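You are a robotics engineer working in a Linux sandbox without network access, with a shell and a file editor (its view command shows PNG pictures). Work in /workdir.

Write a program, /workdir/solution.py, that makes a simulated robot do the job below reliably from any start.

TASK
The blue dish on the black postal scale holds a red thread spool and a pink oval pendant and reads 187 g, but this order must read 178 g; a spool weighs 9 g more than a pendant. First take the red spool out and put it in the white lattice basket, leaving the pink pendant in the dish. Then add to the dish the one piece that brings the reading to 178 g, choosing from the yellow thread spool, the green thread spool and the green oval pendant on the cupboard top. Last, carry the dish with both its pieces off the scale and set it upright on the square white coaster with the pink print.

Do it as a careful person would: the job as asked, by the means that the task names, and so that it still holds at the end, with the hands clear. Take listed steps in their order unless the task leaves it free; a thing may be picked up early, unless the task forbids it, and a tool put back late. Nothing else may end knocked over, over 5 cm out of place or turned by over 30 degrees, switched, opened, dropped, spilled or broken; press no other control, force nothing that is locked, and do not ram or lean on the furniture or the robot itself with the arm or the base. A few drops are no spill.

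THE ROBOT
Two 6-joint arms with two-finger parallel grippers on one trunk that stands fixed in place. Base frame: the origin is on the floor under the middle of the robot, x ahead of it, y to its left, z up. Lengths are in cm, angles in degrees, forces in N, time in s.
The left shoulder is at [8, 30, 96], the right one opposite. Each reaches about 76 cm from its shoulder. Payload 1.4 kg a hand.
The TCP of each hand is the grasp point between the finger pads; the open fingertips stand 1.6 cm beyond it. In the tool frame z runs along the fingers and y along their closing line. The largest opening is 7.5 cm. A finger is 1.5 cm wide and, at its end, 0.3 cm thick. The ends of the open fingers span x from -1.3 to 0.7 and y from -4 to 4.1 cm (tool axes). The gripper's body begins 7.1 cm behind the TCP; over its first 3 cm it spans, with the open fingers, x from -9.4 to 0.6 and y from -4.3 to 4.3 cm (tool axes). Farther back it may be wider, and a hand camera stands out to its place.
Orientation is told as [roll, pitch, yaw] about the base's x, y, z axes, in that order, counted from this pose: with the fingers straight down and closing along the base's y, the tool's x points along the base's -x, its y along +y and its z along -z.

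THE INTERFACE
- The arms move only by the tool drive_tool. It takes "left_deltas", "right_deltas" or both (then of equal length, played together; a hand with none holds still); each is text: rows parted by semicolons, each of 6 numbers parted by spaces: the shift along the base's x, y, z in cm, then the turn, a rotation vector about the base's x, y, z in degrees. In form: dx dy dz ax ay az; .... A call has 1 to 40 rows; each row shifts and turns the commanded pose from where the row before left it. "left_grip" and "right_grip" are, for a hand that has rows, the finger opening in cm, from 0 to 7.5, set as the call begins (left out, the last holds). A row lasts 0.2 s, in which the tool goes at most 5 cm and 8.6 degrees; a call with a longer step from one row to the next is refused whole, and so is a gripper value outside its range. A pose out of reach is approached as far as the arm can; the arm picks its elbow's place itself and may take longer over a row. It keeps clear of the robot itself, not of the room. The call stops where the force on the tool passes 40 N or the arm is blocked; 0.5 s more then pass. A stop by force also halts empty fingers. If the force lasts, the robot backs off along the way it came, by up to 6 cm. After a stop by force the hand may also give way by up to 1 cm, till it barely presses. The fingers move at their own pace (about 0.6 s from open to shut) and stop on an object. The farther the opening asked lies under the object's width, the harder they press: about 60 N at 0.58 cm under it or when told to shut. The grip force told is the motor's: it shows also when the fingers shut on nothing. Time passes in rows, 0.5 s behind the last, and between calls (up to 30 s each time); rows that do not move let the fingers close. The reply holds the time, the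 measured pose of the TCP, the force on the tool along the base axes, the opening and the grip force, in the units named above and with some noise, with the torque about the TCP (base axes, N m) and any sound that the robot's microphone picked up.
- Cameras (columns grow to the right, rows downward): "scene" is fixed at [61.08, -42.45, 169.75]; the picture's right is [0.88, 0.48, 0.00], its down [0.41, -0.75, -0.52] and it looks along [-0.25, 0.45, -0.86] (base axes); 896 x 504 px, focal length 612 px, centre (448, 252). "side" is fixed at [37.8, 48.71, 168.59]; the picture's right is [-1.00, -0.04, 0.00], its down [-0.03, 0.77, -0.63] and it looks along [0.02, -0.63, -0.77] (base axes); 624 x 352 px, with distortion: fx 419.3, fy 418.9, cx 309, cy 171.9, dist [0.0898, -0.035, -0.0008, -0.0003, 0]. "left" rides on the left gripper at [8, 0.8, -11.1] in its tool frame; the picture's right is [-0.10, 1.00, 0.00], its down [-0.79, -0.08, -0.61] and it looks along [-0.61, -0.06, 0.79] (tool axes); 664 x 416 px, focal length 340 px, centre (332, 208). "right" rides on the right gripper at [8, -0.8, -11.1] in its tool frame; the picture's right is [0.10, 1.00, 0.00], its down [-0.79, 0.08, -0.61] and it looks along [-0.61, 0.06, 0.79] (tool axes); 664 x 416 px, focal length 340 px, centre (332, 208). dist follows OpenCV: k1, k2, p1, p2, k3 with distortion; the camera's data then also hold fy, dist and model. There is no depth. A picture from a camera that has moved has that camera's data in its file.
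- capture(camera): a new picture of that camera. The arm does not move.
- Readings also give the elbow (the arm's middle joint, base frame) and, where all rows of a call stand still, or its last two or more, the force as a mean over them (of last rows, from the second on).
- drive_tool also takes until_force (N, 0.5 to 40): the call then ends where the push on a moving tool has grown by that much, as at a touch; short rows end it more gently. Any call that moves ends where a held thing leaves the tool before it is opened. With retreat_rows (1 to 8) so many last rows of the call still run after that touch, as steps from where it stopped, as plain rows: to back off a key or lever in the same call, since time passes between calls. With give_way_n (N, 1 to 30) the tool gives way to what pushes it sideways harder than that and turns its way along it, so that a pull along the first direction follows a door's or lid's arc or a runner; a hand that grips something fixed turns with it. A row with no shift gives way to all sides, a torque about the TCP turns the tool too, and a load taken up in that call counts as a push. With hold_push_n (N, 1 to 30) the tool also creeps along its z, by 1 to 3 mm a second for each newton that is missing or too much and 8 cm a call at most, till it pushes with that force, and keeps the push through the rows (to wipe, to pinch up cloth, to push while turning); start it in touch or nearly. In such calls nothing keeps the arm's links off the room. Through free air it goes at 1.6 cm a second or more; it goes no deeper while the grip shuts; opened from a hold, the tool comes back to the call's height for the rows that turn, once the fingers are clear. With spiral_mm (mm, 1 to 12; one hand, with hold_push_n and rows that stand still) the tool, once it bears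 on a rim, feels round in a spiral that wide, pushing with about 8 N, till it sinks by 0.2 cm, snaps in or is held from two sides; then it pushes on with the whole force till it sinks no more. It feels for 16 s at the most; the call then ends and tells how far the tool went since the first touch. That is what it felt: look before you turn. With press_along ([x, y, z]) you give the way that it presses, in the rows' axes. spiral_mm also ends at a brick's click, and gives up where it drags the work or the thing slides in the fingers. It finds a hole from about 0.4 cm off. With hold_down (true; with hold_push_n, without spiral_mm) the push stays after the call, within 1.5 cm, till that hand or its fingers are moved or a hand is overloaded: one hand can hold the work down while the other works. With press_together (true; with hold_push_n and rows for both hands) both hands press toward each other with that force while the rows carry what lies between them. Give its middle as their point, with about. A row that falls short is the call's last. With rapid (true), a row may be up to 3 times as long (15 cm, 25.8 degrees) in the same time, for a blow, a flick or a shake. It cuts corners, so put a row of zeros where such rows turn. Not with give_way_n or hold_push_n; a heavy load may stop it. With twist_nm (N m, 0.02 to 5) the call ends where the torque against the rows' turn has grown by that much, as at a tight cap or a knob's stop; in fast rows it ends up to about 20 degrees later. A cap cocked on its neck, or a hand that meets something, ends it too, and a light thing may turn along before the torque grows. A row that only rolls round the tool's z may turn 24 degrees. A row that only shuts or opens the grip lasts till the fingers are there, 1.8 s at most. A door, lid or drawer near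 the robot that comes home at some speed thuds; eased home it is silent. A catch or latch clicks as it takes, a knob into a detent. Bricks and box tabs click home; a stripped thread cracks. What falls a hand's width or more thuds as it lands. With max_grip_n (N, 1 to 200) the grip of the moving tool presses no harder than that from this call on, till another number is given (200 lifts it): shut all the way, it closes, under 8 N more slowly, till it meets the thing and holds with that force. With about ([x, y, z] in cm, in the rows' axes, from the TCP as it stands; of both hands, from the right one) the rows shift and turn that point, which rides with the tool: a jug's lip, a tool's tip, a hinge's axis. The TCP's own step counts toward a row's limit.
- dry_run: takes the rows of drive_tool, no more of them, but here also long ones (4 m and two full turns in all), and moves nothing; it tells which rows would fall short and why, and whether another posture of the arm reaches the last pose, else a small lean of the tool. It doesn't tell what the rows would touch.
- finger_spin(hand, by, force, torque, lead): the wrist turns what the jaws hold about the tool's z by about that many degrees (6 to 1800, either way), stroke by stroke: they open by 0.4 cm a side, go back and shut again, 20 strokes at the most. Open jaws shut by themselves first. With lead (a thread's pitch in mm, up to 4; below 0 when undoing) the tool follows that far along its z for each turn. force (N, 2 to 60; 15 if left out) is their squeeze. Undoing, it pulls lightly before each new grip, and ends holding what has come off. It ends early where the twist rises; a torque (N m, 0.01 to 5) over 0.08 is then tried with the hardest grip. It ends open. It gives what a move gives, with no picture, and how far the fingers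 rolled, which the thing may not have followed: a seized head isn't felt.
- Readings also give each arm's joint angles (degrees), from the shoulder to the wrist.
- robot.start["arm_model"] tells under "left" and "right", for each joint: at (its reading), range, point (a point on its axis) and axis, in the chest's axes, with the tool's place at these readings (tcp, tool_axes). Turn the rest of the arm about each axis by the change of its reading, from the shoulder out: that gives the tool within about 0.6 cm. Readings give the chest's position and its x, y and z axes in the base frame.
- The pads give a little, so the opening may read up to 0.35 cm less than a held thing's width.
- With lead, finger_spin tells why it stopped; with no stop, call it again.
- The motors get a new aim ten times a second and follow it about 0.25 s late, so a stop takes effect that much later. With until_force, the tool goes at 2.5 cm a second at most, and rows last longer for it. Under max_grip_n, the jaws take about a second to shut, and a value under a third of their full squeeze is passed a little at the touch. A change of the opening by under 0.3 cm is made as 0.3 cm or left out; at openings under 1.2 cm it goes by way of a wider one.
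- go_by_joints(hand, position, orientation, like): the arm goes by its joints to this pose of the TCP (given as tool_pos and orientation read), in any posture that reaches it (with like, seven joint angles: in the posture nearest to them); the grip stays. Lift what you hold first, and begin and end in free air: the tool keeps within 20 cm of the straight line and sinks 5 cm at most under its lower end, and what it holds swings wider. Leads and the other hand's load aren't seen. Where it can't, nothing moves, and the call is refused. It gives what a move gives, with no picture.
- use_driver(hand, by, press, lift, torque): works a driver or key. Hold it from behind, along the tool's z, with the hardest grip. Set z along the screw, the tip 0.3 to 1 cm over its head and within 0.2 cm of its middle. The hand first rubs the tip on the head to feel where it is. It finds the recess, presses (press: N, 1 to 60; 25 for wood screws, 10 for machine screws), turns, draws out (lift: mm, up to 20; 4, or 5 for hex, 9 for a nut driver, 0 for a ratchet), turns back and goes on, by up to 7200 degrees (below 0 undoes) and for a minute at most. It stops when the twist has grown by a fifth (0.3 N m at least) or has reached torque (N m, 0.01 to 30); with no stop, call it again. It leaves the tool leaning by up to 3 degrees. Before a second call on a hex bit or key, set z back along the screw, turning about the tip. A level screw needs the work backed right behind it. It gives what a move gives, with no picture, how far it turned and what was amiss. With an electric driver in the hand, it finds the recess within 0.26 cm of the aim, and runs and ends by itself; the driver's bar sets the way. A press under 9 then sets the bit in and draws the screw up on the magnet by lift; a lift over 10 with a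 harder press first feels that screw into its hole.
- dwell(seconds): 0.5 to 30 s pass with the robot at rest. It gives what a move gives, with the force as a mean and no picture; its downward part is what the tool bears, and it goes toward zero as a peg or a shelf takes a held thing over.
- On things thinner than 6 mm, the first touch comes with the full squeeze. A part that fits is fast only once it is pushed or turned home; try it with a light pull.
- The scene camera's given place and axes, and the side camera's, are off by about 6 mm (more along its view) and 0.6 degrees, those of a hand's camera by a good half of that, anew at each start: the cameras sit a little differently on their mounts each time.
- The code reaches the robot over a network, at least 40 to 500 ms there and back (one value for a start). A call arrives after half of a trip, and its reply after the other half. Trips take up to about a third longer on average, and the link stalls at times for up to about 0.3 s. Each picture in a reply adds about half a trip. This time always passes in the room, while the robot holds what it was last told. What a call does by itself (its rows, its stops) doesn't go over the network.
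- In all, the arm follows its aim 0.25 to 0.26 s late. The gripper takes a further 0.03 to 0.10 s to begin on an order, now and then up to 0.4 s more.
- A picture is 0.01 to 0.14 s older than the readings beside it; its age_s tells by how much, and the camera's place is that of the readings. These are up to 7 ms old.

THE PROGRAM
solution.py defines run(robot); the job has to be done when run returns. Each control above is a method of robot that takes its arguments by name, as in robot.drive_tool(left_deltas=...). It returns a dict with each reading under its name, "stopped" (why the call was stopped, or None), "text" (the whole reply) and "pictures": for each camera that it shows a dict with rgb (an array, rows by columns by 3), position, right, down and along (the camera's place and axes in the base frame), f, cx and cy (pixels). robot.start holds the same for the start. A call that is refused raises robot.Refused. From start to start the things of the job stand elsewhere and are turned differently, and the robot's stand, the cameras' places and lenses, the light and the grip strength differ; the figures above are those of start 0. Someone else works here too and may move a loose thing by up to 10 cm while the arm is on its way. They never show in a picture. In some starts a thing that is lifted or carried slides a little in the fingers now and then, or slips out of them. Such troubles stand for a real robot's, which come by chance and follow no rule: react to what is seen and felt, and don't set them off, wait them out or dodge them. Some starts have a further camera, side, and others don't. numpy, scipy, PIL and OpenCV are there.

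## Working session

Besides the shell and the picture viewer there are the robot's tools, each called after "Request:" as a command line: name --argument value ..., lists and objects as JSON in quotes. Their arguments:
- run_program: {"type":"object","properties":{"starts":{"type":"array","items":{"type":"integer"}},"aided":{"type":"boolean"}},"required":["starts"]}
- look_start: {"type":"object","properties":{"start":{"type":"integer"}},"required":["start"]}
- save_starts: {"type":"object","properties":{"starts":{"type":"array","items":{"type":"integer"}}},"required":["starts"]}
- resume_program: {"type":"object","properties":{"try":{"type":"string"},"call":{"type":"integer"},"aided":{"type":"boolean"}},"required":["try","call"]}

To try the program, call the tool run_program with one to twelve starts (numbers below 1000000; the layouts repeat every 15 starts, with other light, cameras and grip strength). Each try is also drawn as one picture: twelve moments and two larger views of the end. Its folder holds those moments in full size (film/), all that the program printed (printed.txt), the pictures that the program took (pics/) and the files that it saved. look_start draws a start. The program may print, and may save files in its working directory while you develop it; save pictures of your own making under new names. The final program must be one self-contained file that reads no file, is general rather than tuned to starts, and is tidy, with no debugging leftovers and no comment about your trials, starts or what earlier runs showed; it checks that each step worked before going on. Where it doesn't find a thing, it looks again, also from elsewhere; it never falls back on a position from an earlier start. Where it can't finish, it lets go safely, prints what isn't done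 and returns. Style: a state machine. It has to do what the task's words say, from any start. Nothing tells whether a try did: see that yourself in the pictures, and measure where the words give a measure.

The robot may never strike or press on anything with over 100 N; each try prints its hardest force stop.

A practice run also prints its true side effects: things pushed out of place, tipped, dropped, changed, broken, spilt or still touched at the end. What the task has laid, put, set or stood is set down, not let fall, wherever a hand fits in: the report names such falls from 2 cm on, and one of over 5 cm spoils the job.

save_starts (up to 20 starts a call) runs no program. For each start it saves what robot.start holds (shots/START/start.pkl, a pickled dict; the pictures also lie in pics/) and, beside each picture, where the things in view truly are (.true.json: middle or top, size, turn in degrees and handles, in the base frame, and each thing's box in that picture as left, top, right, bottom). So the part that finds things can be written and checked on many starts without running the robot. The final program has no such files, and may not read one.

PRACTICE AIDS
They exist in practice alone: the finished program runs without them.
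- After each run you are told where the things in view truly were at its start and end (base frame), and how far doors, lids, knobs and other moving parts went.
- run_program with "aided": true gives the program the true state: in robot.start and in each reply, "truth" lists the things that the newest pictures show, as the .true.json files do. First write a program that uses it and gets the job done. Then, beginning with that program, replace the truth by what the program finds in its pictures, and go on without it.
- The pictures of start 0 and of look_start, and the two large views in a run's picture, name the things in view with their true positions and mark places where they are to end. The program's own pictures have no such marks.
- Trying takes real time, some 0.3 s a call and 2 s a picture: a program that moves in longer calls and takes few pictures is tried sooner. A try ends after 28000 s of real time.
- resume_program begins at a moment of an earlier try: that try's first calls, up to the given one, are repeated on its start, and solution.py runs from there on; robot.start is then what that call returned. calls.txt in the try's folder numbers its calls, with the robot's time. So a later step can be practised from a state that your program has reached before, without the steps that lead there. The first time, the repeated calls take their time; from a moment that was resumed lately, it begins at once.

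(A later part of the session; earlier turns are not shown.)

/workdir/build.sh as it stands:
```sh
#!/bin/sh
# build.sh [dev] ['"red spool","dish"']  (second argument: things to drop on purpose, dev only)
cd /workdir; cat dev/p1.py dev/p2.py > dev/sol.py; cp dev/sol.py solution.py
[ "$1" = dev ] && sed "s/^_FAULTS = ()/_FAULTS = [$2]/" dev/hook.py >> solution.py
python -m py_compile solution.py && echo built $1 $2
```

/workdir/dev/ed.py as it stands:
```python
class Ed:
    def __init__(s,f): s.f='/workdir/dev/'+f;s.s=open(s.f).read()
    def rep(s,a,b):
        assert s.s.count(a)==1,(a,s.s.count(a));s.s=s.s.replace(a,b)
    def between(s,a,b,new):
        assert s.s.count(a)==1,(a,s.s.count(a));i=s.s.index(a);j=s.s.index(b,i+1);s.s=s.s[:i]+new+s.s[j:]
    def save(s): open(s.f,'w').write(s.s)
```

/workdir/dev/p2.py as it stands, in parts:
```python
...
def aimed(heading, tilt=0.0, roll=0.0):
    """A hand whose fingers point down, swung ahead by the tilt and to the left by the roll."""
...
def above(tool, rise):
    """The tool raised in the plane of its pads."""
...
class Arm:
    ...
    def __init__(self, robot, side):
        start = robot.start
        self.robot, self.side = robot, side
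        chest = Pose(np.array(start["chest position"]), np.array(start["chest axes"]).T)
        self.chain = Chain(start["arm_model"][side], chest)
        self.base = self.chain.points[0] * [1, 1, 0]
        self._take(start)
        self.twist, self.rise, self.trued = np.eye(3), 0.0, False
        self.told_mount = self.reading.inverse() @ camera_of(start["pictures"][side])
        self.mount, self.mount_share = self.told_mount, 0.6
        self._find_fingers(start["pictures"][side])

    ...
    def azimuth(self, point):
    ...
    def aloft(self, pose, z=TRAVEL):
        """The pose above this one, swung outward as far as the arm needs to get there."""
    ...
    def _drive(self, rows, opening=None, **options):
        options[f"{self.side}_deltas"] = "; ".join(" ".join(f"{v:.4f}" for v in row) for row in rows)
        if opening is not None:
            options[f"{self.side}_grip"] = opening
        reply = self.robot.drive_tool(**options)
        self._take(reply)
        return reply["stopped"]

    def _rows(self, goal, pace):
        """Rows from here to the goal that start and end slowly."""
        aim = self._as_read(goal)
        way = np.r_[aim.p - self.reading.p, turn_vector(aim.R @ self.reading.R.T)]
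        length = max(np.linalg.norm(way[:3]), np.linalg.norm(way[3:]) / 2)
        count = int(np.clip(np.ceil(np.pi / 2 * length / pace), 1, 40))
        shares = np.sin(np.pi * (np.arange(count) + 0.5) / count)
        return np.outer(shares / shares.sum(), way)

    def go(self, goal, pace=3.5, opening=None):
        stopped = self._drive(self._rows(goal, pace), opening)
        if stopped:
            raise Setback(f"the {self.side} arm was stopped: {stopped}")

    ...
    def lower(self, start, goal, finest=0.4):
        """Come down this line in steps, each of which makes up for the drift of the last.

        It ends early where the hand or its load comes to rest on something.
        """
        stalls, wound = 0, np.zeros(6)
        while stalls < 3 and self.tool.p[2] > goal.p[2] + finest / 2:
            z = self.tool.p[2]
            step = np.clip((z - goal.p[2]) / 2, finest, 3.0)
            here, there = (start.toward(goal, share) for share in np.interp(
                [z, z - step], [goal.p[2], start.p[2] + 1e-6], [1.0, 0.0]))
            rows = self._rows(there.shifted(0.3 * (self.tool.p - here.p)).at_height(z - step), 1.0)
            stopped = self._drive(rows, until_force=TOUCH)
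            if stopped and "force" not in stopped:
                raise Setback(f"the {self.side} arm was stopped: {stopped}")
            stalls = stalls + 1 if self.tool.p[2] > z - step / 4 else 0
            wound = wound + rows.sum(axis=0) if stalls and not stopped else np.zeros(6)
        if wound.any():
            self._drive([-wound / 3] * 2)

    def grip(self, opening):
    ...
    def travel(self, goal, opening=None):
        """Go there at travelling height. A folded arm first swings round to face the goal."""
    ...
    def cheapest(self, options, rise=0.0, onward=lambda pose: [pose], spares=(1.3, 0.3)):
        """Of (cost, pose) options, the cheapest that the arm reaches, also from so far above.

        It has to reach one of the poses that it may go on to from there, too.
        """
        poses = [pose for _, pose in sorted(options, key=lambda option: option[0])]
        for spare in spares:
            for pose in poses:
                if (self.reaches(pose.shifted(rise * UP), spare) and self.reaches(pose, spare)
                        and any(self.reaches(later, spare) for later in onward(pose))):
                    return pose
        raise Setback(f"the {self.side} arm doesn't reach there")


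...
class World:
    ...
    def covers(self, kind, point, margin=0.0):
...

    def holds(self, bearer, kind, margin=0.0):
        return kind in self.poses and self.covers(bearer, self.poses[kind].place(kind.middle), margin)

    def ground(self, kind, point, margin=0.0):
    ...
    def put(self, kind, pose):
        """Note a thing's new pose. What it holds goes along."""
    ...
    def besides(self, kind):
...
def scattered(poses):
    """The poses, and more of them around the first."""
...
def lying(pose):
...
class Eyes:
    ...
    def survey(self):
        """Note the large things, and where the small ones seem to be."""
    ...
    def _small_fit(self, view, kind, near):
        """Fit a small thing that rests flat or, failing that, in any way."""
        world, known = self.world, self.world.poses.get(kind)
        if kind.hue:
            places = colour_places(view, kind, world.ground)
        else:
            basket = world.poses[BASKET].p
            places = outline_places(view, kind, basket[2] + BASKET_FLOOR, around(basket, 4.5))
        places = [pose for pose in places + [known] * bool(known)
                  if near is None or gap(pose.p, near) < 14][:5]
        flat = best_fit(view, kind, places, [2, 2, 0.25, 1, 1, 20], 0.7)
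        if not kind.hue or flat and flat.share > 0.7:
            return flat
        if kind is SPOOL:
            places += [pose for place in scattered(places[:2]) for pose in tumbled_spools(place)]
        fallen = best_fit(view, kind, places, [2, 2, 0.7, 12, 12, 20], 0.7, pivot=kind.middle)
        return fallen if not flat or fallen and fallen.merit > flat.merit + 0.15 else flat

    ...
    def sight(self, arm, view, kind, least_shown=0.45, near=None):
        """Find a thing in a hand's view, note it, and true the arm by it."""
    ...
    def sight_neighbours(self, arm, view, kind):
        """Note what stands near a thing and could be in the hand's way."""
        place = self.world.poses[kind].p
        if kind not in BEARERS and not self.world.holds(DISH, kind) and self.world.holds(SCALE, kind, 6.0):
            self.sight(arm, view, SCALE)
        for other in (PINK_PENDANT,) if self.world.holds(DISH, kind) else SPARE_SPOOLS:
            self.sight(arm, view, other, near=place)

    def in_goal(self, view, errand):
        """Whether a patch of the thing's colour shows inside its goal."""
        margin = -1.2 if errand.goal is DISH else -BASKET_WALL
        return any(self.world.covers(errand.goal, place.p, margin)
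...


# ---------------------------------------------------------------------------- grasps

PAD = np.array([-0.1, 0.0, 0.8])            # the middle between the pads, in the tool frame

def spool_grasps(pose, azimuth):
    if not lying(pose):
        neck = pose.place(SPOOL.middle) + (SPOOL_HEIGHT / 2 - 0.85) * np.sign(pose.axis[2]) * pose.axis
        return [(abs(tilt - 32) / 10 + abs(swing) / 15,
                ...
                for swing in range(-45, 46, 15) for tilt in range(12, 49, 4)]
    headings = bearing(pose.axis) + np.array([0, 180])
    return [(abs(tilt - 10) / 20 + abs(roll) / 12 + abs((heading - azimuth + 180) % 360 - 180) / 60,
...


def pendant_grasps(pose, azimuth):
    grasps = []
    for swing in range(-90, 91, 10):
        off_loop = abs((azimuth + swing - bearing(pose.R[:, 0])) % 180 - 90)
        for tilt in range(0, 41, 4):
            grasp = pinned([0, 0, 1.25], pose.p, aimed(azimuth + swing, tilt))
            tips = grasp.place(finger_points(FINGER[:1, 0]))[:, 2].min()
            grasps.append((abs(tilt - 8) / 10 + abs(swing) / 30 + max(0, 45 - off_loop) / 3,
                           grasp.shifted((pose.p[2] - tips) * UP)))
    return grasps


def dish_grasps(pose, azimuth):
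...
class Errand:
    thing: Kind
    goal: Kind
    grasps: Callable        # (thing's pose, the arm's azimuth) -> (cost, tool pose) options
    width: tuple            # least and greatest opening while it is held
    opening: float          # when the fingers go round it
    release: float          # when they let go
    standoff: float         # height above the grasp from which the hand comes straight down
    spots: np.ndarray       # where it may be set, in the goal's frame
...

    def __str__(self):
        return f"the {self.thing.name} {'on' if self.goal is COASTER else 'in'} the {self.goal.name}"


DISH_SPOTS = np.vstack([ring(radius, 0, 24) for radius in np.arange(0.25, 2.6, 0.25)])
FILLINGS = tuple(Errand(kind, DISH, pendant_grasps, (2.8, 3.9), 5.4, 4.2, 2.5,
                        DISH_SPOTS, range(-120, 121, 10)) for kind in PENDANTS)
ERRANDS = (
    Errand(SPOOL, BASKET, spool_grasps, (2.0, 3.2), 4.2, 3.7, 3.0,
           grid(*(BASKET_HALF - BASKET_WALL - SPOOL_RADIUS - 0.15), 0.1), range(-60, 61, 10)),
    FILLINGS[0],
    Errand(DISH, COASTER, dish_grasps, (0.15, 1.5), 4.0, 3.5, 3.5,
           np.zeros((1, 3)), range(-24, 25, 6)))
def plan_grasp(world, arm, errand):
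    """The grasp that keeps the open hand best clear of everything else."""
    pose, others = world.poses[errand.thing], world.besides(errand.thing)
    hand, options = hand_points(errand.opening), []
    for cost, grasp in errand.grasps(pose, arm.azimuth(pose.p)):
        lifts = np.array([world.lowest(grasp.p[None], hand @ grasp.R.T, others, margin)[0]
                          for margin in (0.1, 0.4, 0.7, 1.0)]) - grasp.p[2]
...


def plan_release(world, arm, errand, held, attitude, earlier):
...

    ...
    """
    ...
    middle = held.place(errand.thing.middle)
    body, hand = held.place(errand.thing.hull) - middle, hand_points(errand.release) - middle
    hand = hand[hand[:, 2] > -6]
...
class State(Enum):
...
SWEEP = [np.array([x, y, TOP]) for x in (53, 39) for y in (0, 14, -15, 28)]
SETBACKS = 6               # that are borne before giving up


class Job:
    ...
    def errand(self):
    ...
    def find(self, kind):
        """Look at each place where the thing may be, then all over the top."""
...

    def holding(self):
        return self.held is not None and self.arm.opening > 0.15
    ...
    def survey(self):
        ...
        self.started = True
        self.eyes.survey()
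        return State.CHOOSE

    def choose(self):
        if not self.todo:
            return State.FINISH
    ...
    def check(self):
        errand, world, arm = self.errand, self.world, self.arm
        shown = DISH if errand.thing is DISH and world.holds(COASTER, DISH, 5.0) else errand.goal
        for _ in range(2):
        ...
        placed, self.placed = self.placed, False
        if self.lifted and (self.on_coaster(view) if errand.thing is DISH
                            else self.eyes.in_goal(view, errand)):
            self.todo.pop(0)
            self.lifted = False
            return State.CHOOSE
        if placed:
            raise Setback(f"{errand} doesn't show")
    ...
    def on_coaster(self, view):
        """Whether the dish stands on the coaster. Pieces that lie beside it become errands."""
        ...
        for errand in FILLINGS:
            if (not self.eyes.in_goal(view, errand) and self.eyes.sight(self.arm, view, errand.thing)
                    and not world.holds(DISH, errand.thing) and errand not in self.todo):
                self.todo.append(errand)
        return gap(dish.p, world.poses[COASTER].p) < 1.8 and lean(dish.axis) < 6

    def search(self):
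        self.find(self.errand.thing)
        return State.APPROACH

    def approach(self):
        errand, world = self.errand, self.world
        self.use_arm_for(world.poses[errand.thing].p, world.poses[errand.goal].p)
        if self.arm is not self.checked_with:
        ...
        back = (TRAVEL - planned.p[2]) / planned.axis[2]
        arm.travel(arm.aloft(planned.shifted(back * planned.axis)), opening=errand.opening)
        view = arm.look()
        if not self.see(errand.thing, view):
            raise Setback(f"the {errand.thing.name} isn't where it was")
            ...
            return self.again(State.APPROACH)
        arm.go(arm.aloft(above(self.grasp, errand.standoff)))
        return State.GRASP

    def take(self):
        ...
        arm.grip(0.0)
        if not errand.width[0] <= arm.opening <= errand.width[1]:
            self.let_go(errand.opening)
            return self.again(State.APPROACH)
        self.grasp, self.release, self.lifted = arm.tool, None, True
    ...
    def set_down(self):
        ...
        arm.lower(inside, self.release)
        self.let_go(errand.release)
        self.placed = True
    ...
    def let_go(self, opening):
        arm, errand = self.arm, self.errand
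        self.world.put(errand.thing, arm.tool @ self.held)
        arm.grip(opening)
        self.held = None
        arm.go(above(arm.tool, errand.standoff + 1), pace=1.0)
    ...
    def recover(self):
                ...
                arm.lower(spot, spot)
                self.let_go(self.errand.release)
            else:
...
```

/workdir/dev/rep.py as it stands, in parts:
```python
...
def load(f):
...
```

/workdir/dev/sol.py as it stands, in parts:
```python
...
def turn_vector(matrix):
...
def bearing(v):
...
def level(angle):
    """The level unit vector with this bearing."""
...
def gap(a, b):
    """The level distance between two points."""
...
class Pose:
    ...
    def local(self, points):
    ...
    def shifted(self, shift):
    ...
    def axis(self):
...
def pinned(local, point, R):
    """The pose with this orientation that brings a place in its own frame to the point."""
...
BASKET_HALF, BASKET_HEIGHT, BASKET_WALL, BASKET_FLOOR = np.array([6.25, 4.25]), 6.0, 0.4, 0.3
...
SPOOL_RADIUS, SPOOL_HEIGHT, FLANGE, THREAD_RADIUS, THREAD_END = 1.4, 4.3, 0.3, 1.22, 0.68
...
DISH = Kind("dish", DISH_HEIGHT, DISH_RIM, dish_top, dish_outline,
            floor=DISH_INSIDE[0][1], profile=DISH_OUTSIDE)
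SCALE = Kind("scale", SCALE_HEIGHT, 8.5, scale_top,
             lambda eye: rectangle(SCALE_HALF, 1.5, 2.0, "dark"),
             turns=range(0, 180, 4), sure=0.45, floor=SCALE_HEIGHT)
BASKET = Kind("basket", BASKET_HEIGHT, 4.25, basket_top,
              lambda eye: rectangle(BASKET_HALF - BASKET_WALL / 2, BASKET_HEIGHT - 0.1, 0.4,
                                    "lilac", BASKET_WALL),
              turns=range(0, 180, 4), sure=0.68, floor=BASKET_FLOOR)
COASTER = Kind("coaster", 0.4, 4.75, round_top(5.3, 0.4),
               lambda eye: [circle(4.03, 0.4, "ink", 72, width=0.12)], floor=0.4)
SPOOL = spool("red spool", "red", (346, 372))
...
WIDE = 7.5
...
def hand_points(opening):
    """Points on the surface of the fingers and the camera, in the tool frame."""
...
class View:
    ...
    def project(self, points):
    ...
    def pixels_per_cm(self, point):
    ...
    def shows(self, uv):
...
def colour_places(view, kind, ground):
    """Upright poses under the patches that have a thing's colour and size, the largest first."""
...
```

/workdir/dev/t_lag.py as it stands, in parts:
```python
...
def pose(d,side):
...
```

```bash
cd /workdir/dev && python - <<'EOF'
from ed import Ed
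e=Ed('p2.py')
# seeds from the fixed cameras
e.rep('''        places = [pose for pose in places + [known] * bool(known)
                  if near is None or gap(pose.p, near) < 14][:5]
''','''        places = [pose for pose in places[:4] + [known] * bool(known) + self.hints.get(kind, [])[:2]
                  if near is None or gap(pose.p, near) < 14]
''')
e.rep('scattered(places[:2])','scattered(places[:3])')
# goal check
e.between('    def in_goal(self, view, errand):','''

# ---------------------------------------------------------------------------- grasps''','''    def in_goal(self, arm, view, errand):
        """Whether a patch of the thing's colour, or else its outline, shows inside its goal."""
        return (any(self.world.encloses(errand.goal, place.p)
                    for place in colour_places(view, errand.thing, self.world.ground))
                or self.sight(arm, view, errand.thing) and self.world.holds(errand.goal, errand.thing))
''')
e.rep('''    def holds(self, bearer, kind, margin=0.0):
        return kind in self.poses and self.covers(bearer, self.poses[kind].place(kind.middle), margin)
''','''    def encloses(self, bearer, point):
        """Whether the point is inside the bearer's wall. Outside the dish's, it is under the rim."""
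        return self.covers(bearer, point, -1.2 if bearer is DISH else -BASKET_WALL)

    def holds(self, bearer, kind):
        return kind in self.poses and self.encloses(bearer, self.poses[kind].place(kind.middle))

    def is_near(self, bearer, kind, margin):
        return self.covers(bearer, self.poses[kind].p, margin)
''')
e.rep('self.world.holds(SCALE, kind, 6.0)','self.world.is_near(SCALE, kind, 6.0)')
e.rep('world.holds(COASTER, DISH, 5.0)','world.is_near(COASTER, DISH, 5.0)')
e.rep('''        if self.lifted and (self.on_coaster(view) if errand.thing is DISH
                            else self.eyes.in_goal(view, errand)):
            self.todo.pop(0)
            self.lifted = False
            return State.CHOOSE
''','''        if self.lifted and (self.on_coaster(view) if errand.thing is DISH
                            else self.eyes.in_goal(arm, view, errand)):
            return self.done()
''')
e.rep('''            if (not self.eyes.in_goal(view, errand) and self.eyes.sight(self.arm, view, errand.thing)
                    and not world.holds(DISH, errand.thing) and errand not in self.todo):
                self.todo.append(errand)
''','''            world.poses.pop(errand.thing, None)
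            if (not self.eyes.in_goal(self.arm, view, errand) and errand.thing in world.poses
                    and errand not in self.todo):
                self.todo.append(errand)
''')
e.rep('''    def search(self):
        self.find(self.errand.thing)
        return State.APPROACH
''','''    def search(self):
        thing = self.errand.thing
        self.find(thing)
        if self.lifted and thing is not DISH and self.world.holds(self.errand.goal, thing):
            return self.done()
        return State.APPROACH
''')
e.rep('''    def holding(self):''','''    def done(self):
        self.todo.pop(0)
        self.lifted = False
        return State.CHOOSE

    def holding(self):''')
# widths
e.between('''    headings = bearing(pose.axis) + np.array([0, 180])''','def pendant_grasps','''    grasps = []
    for quarter in range(4):                # the odd ones take it by its ends
        heading = bearing(pose.axis) + 90 * quarter
        cost = abs((heading - azimuth + 180) % 360 - 180) / 60 + quarter % 2
        grasps += [(cost + abs(tilt - 10) / 20 + abs(roll) / 12,
                    pinned(PAD, middle, aimed(heading, tilt, roll))) for tilt in range(-10, 46, 5)
                   for roll in ((0,) if quarter % 2 else range(-30, 31, 10))]
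    return grasps


''')
e.between('''    if not lying(pose):
        neck''','''    grasps = []
    for quarter''','''    middle = pose.place(SPOOL.middle)
    if not lying(pose):
        neck = middle + (SPOOL_HEIGHT / 2 - 0.85) * np.sign(pose.axis[2]) * pose.axis
        return [(abs(tilt - 32) / 10 + abs(swing) / 15 + 8 * abs(level(azimuth + swing + 90) @ pose.axis),
                 pinned(PAD, neck, aimed(azimuth + swing, tilt)))
                for swing in range(-45, 46, 15) for tilt in range(12, 49, 4)]
''')
e.rep('''    width: tuple            # least and greatest opening while it is held
    opening: float          # when the fingers go round it
    release: float          # when they let go
''','''    thinnest: float         # the least opening of fingers that hold it
    room: float             # by which they open wider than the thing to go round it
    slack: float            # and to let it go
''')
e.rep('''    def __str__(self):
        return f"the {self.thing.name} {'on\'''','''    def span(self, pose, grasp):
        """How wide the thing is between the fingers."""
        return 1.0 if self.thing is DISH else np.ptp(grasp.local(pose.place(self.thing.hull))[:, 1])

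    def opening(self, pose, grasp):
        return min(self.span(pose, grasp) + self.room, WIDE)

    def __str__(self):
        return f"the {self.thing.name} {'on\'''')
e.rep('pendant_grasps, (2.8, 3.9), 5.4, 4.2, 2.5,','pendant_grasps, 2.8, 2.0, 0.95, 2.5,')
e.rep('spool_grasps, (2.0, 3.2), 4.2, 3.7, 3.0,','spool_grasps, 2.0, 1.4, 1.05, 3.0,')
e.rep('dish_grasps, (0.15, 1.5), 4.0, 3.5, 3.5,','dish_grasps, 0.15, 3.0, 3.0, 3.5,')
e.rep('''    pose, others = world.poses[errand.thing], world.besides(errand.thing)
    hand, options = hand_points(errand.opening), []
    for cost, grasp in errand.grasps(pose, arm.azimuth(pose.p)):
''','''    pose, others, options = world.poses[errand.thing], world.besides(errand.thing), []
    for cost, grasp in errand.grasps(pose, arm.azimuth(pose.p)):
        hand = hand_points(errand.opening(pose, grasp))
''')
e.rep('hand_points(errand.release) - middle','hand_points(arm.opening + errand.slack) - middle')
e.rep('''        arm.travel(arm.aloft(planned.shifted(back * planned.axis)), opening=errand.opening)
''','''        arm.travel(arm.aloft(planned.shifted(back * planned.axis)),
                   opening=errand.opening(world.poses[errand.thing], planned))
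''')
e.rep('''        arm.go(arm.aloft(above(self.grasp, errand.standoff)))
''','''        arm.go(arm.aloft(above(self.grasp, errand.standoff)),
               opening=errand.opening(world.poses[errand.thing], self.grasp))
''')
e.rep('''        if not errand.width[0] <= arm.opening <= errand.width[1]:
            self.let_go(errand.opening)
''','''        if not errand.thinnest <= arm.opening <= errand.span(pose, self.grasp) + 0.5:
            self.let_go(errand.opening(pose, self.grasp))
''')
e.rep('self.let_go(errand.release)','self.let_go(arm.opening + errand.slack)')
e.rep('self.let_go(self.errand.release)','self.let_go(arm.opening + self.errand.slack)')
# wound
e.rep('''        self.twist, self.rise, self.trued = np.eye(3), 0.0, False
''','''        self.twist, self.rise, self.trued = np.eye(3), 0.0, False
        self.wound = np.zeros(6)            # how far the command has gone on since the hand stalled
        self.fence = -np.inf                # the least y at which the hand works
''')
e.rep('''        way = np.r_[aim.p - self.reading.p, turn_vector(aim.R @ self.reading.R.T)]
''','''        way = np.r_[aim.p - self.reading.p, turn_vector(aim.R @ self.reading.R.T)] - less
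''')
e.rep('def _rows(self, goal, pace):','def _rows(self, goal, pace, less=0.0):')
e.rep('''        stopped = self._drive(self._rows(goal, pace), opening)
        if stopped:''','''        rows, self.wound = self._rows(goal, pace, less=0.67 * self.wound), np.zeros(6)
        stopped = self._drive(rows, opening)
        if stopped:''')
e.rep('''        if opening is not None:
''','''        if opening is not None and abs(opening - self.opening) > 0.3:
''')
e.rep('''        stalls, wound = 0, np.zeros(6)
''','''        stalls = 0
''')
e.rep('''            wound = wound + rows.sum(axis=0) if stalls and not stopped else np.zeros(6)
        if wound.any():
            self._drive([-wound / 3] * 2)
''','''            self.wound = self.wound + rows.sum(axis=0) if stalls and not stopped else np.zeros(6)

    def ease(self):
        """Stop pressing on what the hand has come to rest on."""
        if self.wound.any():
            self.go(self.tool, pace=1.0)
''')
e.rep('''        self.world.put(errand.thing, arm.tool @ self.held)
        arm.grip(opening)
''','''        arm.ease()
        self.world.put(errand.thing, arm.tool @ self.held)
        arm.grip(opening)
''')
e.rep('''        poses = [pose for _, pose in sorted(options, key=lambda option: option[0])]
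''','''        poses = [pose for _, pose in sorted(options, key=lambda option: option[0])
                 if pose.p[1] > self.fence]
''')
e.rep('''        self.eyes.survey()
        return State.CHOOSE
''','''        self.eyes.survey()
        if BASKET in self.world.poses:
            self.arms[0].fence = self.world.poses[BASKET].p[1] - LAMP_SIDE
        return State.CHOOSE
''')
e.rep('''SETBACKS = 6               # that are borne before giving up
''','''SETBACKS = 10               # that are borne before giving up
LAMP_SIDE = 8.0             # farther than this to the right of the basket, the lamp is in the arm's way
''')
e.save()
EOF
grep -n 'holds(' p2.py; cd .. && ./build.sh dev '"green pendant","dish"'
```

```text
281:    def holds(self, bearer, kind):
297:                if bearer in (DISH, BASKET) and kind not in BEARERS and self.holds(bearer, kind)]
472:        if kind not in BEARERS and not self.world.holds(DISH, kind) and self.world.is_near(SCALE, kind, 6.0):
474:        for other in (PINK_PENDANT,) if self.world.holds(DISH, kind) else SPARE_SPOOLS:
481:                or self.sight(arm, view, errand.thing) and self.world.holds(errand.goal, errand.thing))
685:            if self.world.holds(bearer, kind):
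813:        if self.lifted and thing is not DISH and self.world.holds(self.errand.goal, thing):
built dev "green pendant","dish"
```

Request:
run_program --starts '[24,25,26,27]' --aided true

```text
start 24: the program ran to its end; ended at 251 s after 171 calls; force stops 0; side effects: none; picture: runs/012_start24/film.png
truly, at the start (base frame, cm): thread spool middle [57.2, -7.8, 89.3], turned -94.0 degrees; white basket middle [52.0, -26.0, 88.0], turned -90.0 degrees; green resin pendant middle [50.3, 7.5, 85.4], turned 33.0 degrees; blue bead dish middle [57.6, -6.0, 89.3], turned -90.0 degrees; pink inked coaster middle [65.2, 15.9, 85.2], turned -25.0 degrees; pink paper tape middle [52.8, -28.5, 86.0], turned -141.0 degrees; purple paper tape middle [50.8, -22.7, 86.8], turned -141.0 degrees; thread spool middle [46.0, 18.0, 87.1], turned -90.0 degrees; postal scale tare button middle [47.2, -11.5, 86.9], slid to -0.0 (shut 0.0, open 0.2); thread spool middle [64.0, 26.0, 87.1], turned -90.0 degrees; postal scale middle [55.8, -6.0, 85.9], turned -90.0 degrees; sponge middle [70.0, -30.0, 86.6]; pink resin pendant middle [59.1, -5.7, 87.6], turned -87.0 degrees; desk lamp middle [63.9, -44.0, 107.8], turned -90.0 degrees; desk lamp switch middle [71.1, -48.7, 87.2], slid to -0.0 (shut 0.0, open 0.2); tags drawer middle [81.2, 26.0, 87.4], slid to 0.0 (shut 0.0, open 11.0)
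truly, at the end (base frame, cm): thread spool middle [54.4, -25.0, 87.4], turned -114.0 degrees; white basket middle [52.5, -25.9, 88.0], turned -90.0 degrees; green resin pendant middle [63.7, 15.5, 86.6], turned 36.0 degrees; blue bead dish middle [64.8, 15.7, 87.9], turned -92.0 degrees; pink inked coaster middle [65.2, 15.9, 85.2], turned -26.0 degrees; purple paper tape middle [51.0, -22.4, 86.8], turned -141.0 degrees; thread spool middle [46.0, 18.0, 87.1], turned -90.0 degrees; pink paper tape middle [53.2, -28.6, 86.0], turned -140.0 degrees; postal scale tare button middle [47.2, -11.5, 86.9], slid to -0.0 (shut 0.0, open 0.2); postal scale middle [55.8, -6.0, 85.9], turned -90.0 degrees; thread spool middle [64.0, 26.0, 87.1], turned -90.0 degrees
truly, parts that move: postal scale tare button slides from 0 (shut) to 2 (open) mm: -0 at the start, -0 to -0 on the way, -0 at the end; desk lamp switch slides from 0 (shut) to 2 (open) mm: -0 at the start, -0 to -0 on the way, -0 at the end; tags drawer slides from 0 (shut) to 110 (open) mm: 0 at the start, 0 to 0 on the way, 0 at the end; thread drawer slides from 0 (shut) to 110 (open) mm: 0 at the start, 0 to 0 on the way, 0 at the end; resin lamp drawer slides from 0 (shut) to 105 (open) mm: 0 at the start, 0 to 0 on the way, 0 at the end; charms drawer slides from 0 (shut) to 110 (open) mm: 0 at the start, 0 to 0 on the way, 0 at the end; clips drawer slides from 0 (shut) to 110 (open) mm: 0 at the start, 0 to 0 on the way, 0 at the end; glue remover spray trigger turns from 0 (shut) to 20 (open) degrees: -0 at the start, -0 to -0 on the way, -0 at the end
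CARRY: dropped
CARRY: dropped

start 25: the program ran to its end; ended at 578 s after 360 calls; force stops 0; side effects: none; picture: runs/012_start25/film.png
truly, at the start (base frame, cm): thread spool middle [52.2, -2.8, 89.3], turned -94.0 degrees; white basket middle [47.0, -21.0, 88.0], turned -90.0 degrees; green resin pendant middle [48.4, 13.4, 85.4], turned -21.0 degrees; blue bead dish middle [52.6, -1.0, 89.3], turned -90.0 degrees; pink inked coaster middle [58.9, 16.2, 85.2], turned -154.0 degrees; thread spool middle [41.0, 23.0, 87.1], turned -90.0 degrees; pink paper tape middle [47.8, -23.5, 86.0], turned -141.0 degrees; thread spool middle [59.0, 31.0, 87.1], turned -90.0 degrees; purple paper tape middle [45.8, -17.7, 86.8], turned -141.0 degrees; postal scale tare button middle [42.2, -6.5, 86.9], slid to -0.0 (shut 0.0, open 0.2); postal scale middle [50.8, -1.0, 85.9], turned -90.0 degrees; pink resin pendant middle [54.1, -0.7, 87.6], turned -87.0 degrees; sponge middle [65.0, -25.0, 86.6]; desk lamp middle [58.9, -39.0, 107.8], turned -90.0 degrees; tags drawer middle [76.2, 31.0, 87.4], slid to 0.0 (shut 0.0, open 11.0); charms drawer middle [76.2, 31.0, 94.3], slid to 0.0 (shut 0.0, open 11.0)
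truly, at the end (base frame, cm): thread spool middle [49.2, -20.1, 87.4], turned -124.0 degrees; white basket middle [47.0, -21.0, 88.0], turned -90.0 degrees; green resin pendant middle [52.9, 12.3, 85.4], turned 138.0 degrees; blue bead dish middle [52.6, -1.0, 89.3], turned -90.0 degrees; pink inked coaster middle [58.9, 16.2, 85.2], turned -154.0 degrees; thread spool middle [41.0, 23.0, 87.1], turned -90.0 degrees; pink paper tape middle [47.7, -23.6, 86.0], turned -140.0 degrees; purple paper tape middle [45.7, -17.7, 86.8], turned -141.0 degrees; postal scale tare button middle [42.2, -6.5, 86.9], slid to -0.0 (shut 0.0, open 0.2); thread spool middle [59.0, 31.0, 87.1], turned -90.0 degrees; desk lamp middle [58.9, -39.0, 107.8], turned -90.0 degrees; postal scale middle [50.8, -1.0, 85.9], turned -90.0 degrees; sponge middle [65.0, -25.0, 86.6]; pink resin pendant middle [54.1, -0.8, 87.6], turned -87.0 degrees
truly, parts that move: postal scale tare button slides from 0 (shut) to 2 (open) mm: -0 at the start, -0 to -0 on the way, -0 at the end; tags drawer slides from 0 (shut) to 110 (open) mm: 0 at the start, 0 to 0 on the way, 0 at the end; charms drawer slides from 0 (shut) to 110 (open) mm: 0 at the start, 0 to 0 on the way, 0 at the end; erasers drawer slides from 0 (shut) to 110 (open) mm: 0 at the start, 0 to 0 on the way, 0 at the end; tape drawer slides from 0 (shut) to 110 (open) mm: 0 at the start, 0 to 0 on the way, 0 at the end; resin lamp start key slides from 0 (shut) to 2 (open) mm: -0 at the start, -0 to -0 on the way, -0 at the end; glue remover spray trigger turns from 0 (shut) to 20 (open) degrees: -0 at the start, -0 to -0 on the way, -0 at the end; desk lamp switch slides from 0 (shut) to 2 (open) mm: -0 at the start, -0 to -0 on the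 way, -0 at the end
CARRY: dropped
SEARCH: the green pendant wasn't found
SEARCH: the green pendant wasn't found
SEARCH: the green pendant wasn't found
SEARCH: the green pendant wasn't found
SEARCH: the green pendant wasn't found
SEARCH: the green pendant wasn't found
SEARCH: the green pendant wasn't found
SEARCH: the green pendant wasn't found
SEARCH: the green pendant wasn't found
Not done: the green pendant in the dish.
Not done: the dish on the coaster.

start 26: the program ran to its end; ended at 671 s after 360 calls; force stops 0; side effects: none; picture: runs/012_start26/film.png
truly, at the start (base frame, cm): thread spool middle [52.2, -2.8, 89.3], turned -94.0 degrees; white basket middle [47.0, -21.0, 88.0], turned -90.0 degrees; green resin pendant middle [44.6, 12.9, 85.4], turned -15.0 degrees; blue bead dish middle [52.6, -1.0, 89.3], turned -90.0 degrees; pink inked coaster middle [57.3, 20.9, 85.2], turned 134.0 degrees; thread spool middle [41.0, 23.0, 87.1], turned -90.0 degrees; pink paper tape middle [47.8, -23.5, 86.0], turned -141.0 degrees; thread spool middle [59.0, 31.0, 87.1], turned -90.0 degrees; purple paper tape middle [45.8, -17.7, 86.8], turned -141.0 degrees; postal scale tare button middle [42.2, -6.5, 86.9], slid to -0.0 (shut 0.0, open 0.2); postal scale middle [50.8, -1.0, 85.9], turned -90.0 degrees; pink resin pendant middle [54.1, -0.7, 87.6], turned -87.0 degrees; sponge middle [65.0, -25.0, 86.6]; desk lamp middle [58.9, -39.0, 107.8], turned -90.0 degrees; tags drawer middle [76.2, 31.0, 87.4], slid to 0.0 (shut 0.0, open 11.0); charms drawer middle [76.2, 31.0, 94.3], slid to 0.0 (shut 0.0, open 11.0)
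truly, at the end (base frame, cm): thread spool middle [49.2, -20.0, 87.4], turned -124.0 degrees; white basket middle [47.0, -21.0, 88.0], turned -90.0 degrees; green resin pendant middle [44.6, 11.4, 85.4], turned -55.0 degrees; blue bead dish middle [52.6, -1.1, 89.3], turned -89.0 degrees; pink inked coaster middle [57.3, 20.9, 85.2], turned 134.0 degrees; thread spool middle [41.0, 23.0, 87.1], turned -90.0 degrees; pink paper tape middle [47.8, -23.5, 86.0], turned -141.0 degrees; purple paper tape middle [45.7, -17.7, 86.8], turned -141.0 degrees; postal scale tare button middle [42.2, -6.5, 86.9], slid to -0.0 (shut 0.0, open 0.2); thread spool middle [59.0, 31.0, 87.1], turned -90.0 degrees; desk lamp middle [58.9, -39.0, 107.8], turned -90.0 degrees; postal scale middle [50.8, -1.0, 85.9], turned -90.0 degrees; sponge middle [65.0, -25.0, 86.6]; pink resin pendant middle [54.1, -0.9, 87.6], turned -87.0 degrees; desk lamp switch middle [66.1, -43.7, 87.2], slid to -0.0 (shut 0.0, open 0.2)
truly, parts that move: postal scale tare button slides from 0 (shut) to 2 (open) mm: -0 at the start, -0 to -0 on the way, -0 at the end; tags drawer slides from 0 (shut) to 110 (open) mm: 0 at the start, 0 to 0 on the way, 0 at the end; charms drawer slides from 0 (shut) to 110 (open) mm: 0 at the start, 0 to 0 on the way, 0 at the end; erasers drawer slides from 0 (shut) to 110 (open) mm: 0 at the start, 0 to 0 on the way, 0 at the end; tape drawer slides from 0 (shut) to 110 (open) mm: 0 at the start, 0 to 0 on the way, 0 at the end; resin lamp start key slides from 0 (shut) to 2 (open) mm: -0 at the start, -0 to -0 on the way, -0 at the end; desk lamp switch slides from 0 (shut) to 2 (open) mm: -0 at the start, -0 to -0 on the way, -0 at the end; glue remover spray trigger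 turns from 0 (shut) to 20 (open) degrees: -0 at the start, -0 to -0 on the way, -0 at the end
CARRY: dropped
SEARCH: the green pendant wasn't found
SEARCH: the green pendant wasn't found
SEARCH: the green pendant wasn't found
SEARCH: the green pendant wasn't found
SEARCH: the green pendant wasn't found
SEARCH: the green pendant wasn't found
SEARCH: the green pendant wasn't found
SEARCH: the green pendant wasn't found
SEARCH: the green pendant wasn't found
Not done: the green pendant in the dish.
Not done: the dish on the coaster.

start 27: the program ran to its end; ended at 283 s after 213 calls; force stops 0; side effects: none; picture: runs/012_start27/film.png
truly, at the start (base frame, cm): thread spool middle [52.2, -2.8, 89.3], turned -94.0 degrees; white basket middle [47.0, -21.0, 88.0], turned -90.0 degrees; green resin pendant middle [40.2, 13.5, 85.4], turned 173.0 degrees; blue bead dish middle [52.6, -1.0, 89.3], turned -90.0 degrees; pink inked coaster middle [56.2, 17.1, 85.2], turned -161.0 degrees; thread spool middle [41.0, 23.0, 87.1], turned -90.0 degrees; pink paper tape middle [47.8, -23.5, 86.0], turned -141.0 degrees; thread spool middle [59.0, 31.0, 87.1], turned -90.0 degrees; purple paper tape middle [45.8, -17.7, 86.8], turned -141.0 degrees; postal scale tare button middle [42.2, -6.5, 86.9], slid to -0.0 (shut 0.0, open 0.2); postal scale middle [50.8, -1.0, 85.9], turned -90.0 degrees; pink resin pendant middle [54.1, -0.7, 87.6], turned -87.0 degrees; sponge middle [65.0, -25.0, 86.6]; desk lamp middle [58.9, -39.0, 107.8], turned -90.0 degrees; tags drawer middle [76.2, 31.0, 87.4], slid to 0.0 (shut 0.0, open 11.0); charms drawer middle [76.2, 31.0, 94.3], slid to 0.0 (shut 0.0, open 11.0)
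truly, at the end (base frame, cm): thread spool middle [49.2, -19.7, 87.4], turned -134.0 degrees; white basket middle [47.0, -21.0, 88.0], turned -90.0 degrees; green resin pendant middle [55.8, 16.5, 86.4], turned 173.0 degrees; blue bead dish middle [57.2, 17.2, 87.9], turned -98.0 degrees; pink inked coaster middle [56.0, 17.5, 85.2], turned -163.0 degrees; thread spool middle [41.0, 23.0, 87.1], turned -90.0 degrees; pink paper tape middle [47.8, -23.5, 86.0], turned -141.0 degrees; purple paper tape middle [45.8, -17.7, 86.8], turned -141.0 degrees; postal scale tare button middle [42.2, -6.5, 86.9], slid to -0.0 (shut 0.0, open 0.2); thread spool middle [59.0, 31.0, 87.1], turned -90.0 degrees; desk lamp middle [58.9, -39.0, 107.8], turned -90.0 degrees; pink resin pendant middle [58.8, 17.5, 86.1], turned -91.0 degrees; postal scale middle [50.8, -1.0, 85.9], turned -90.0 degrees; sponge middle [65.0, -25.0, 86.6]; desk lamp switch middle [66.1, -43.7, 87.2], slid to -0.0 (shut 0.0, open 0.2)
truly, parts that move: postal scale tare button slides from 0 (shut) to 2 (open) mm: -0 at the start, -0 to -0 on the way, -0 at the end; tags drawer slides from 0 (shut) to 110 (open) mm: 0 at the start, 0 to 0 on the way, 0 at the end; charms drawer slides from 0 (shut) to 110 (open) mm: 0 at the start, 0 to 0 on the way, 0 at the end; erasers drawer slides from 0 (shut) to 110 (open) mm: 0 at the start, 0 to 0 on the way, 0 at the end; tape drawer slides from 0 (shut) to 110 (open) mm: 0 at the start, 0 to 0 on the way, 0 at the end; resin lamp start key slides from 0 (shut) to 2 (open) mm: -0 at the start, -0 to -0 on the way, -0 at the end; desk lamp switch slides from 0 (shut) to 2 (open) mm: -0 at the start, -0 to -0 on the way, -0 at the end; glue remover spray trigger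 turns from 0 (shut) to 20 (open) degrees: -0 at the start, -0 to -0 on the way, -0 at the end
CARRY: dropped
CARRY: dropped
```

```bash
cd /workdir; cd dev && cat > t_tmp.py <<'EOF'
from t_tumble import *
ims=[]
for r in ['012_start25','012_start26']:
    fs=sorted(glob.glob('/workdir/runs/%s/v*.pkl'%r));out=[]
    for f in fs:
        d=load(f);T=[t for t in d['truth'] or [] if 'green resin' in t['name']]
        if T and T[0]['tilt']>5 and d['held'] is None:
            u=d['view'].project(np.array(T[0]['centre']))
            if d['view'].shows(u[None])[0]: out.append((d['view'].pixels_per_cm(np.array(T[0]['centre'])),f,u,T[0],d))
    out=out[:14];out.sort(key=lambda o:-o[0])
    for _,f,u,t,d in out[:3]:
        print(f,t);S=3;im=cv2.resize(d['pic']['rgb'],None,fx=S,fy=S,interpolation=cv2.INTER_CUBIC);im=cv2.copyMakeBorder(im,200,200,200,200,0);u=(u*S).astype(int)
        ims.append(im[u[1]:u[1]+400,u[0]:u[0]+400])
        v=d['view'];print(v.hsv[int(u[1]/S),int(u[0]/S)])
cv2.imwrite('/tmp/m.png',np.vstack([np.hstack(ims[i:i+3]) for i in range(0,6,3)])[:,:,::-1])
EOF
python t_tmp.py; grep '^!!' ../runs/012_start2[47]/log.txt
```

```text
/workdir/runs/012_start25/v022_left.pkl {'name': 'green resin pendant', 'centre': [52.9, 12.3, 85.4], 'size': [4.5, 3.4, 0.9], 'yaw': 138.0, 'tilt': 180, 'foot_top_z': [85.0, 85.9]}
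[43.91  0.14  0.8 ]
/workdir/runs/012_start25/v034_left.pkl {'name': 'green resin pendant', 'centre': [52.9, 12.3, 85.4], 'size': [4.5, 3.4, 0.9], 'yaw': 138.0, 'tilt': 180, 'foot_top_z': [85.0, 85.9]}
[43.51  0.2   0.82]
/workdir/runs/012_start25/v033_left.pkl {'name': 'green resin pendant', 'centre': [52.9, 12.3, 85.4], 'size': [4.5, 3.4, 0.9], 'yaw': 138.0, 'tilt': 180, 'foot_top_z': [85.0, 85.9]}
[43.97  0.65  0.91]
/workdir/runs/012_start26/v035_left.pkl {'name': 'green resin pendant', 'centre': [44.6, 11.4, 85.4], 'size': [4.5, 3.4, 0.9], 'yaw': -55.0, 'tilt': 180, 'foot_top_z': [85.0, 85.9]}
[44.44  0.66  0.69]
/workdir/runs/012_start26/v023_left.pkl {'name': 'green resin pendant', 'centre': [44.6, 11.4, 85.4], 'size': [4.5, 3.4, 0.9], 'yaw': -55.0, 'tilt': 180, 'foot_top_z': [85.0, 85.9]}
[42.76  0.67  0.72]
/workdir/runs/012_start26/v037_left.pkl {'name': 'green resin pendant', 'centre': [44.6, 11.4, 85.4], 'size': [4.5, 3.4, 0.9], 'yaw': -55.0, 'tilt': 180, 'foot_top_z': [85.0, 85.9]}
[44.01  0.67  0.7 ]
../runs/012_start24/log.txt:!! DROPPED green pendant 0.78 [56.37 -2.63 94.97]
../runs/012_start24/log.txt:!! Setback('dropped')
../runs/012_start24/log.txt:!! DROPPED dish 0.71 [60.98 13.95 93.97]
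../runs/012_start24/log.txt:!! Setback('dropped')
../runs/012_start27/log.txt:!! DROPPED green pendant 0.33 [48.51 10.2  95.74]
../runs/012_start27/log.txt:!! Setback('dropped')
../runs/012_start27/log.txt:!! DROPPED dish 0.64 [50.8  15.6  93.01]
../runs/012_start27/log.txt:!! Setback('dropped')
```

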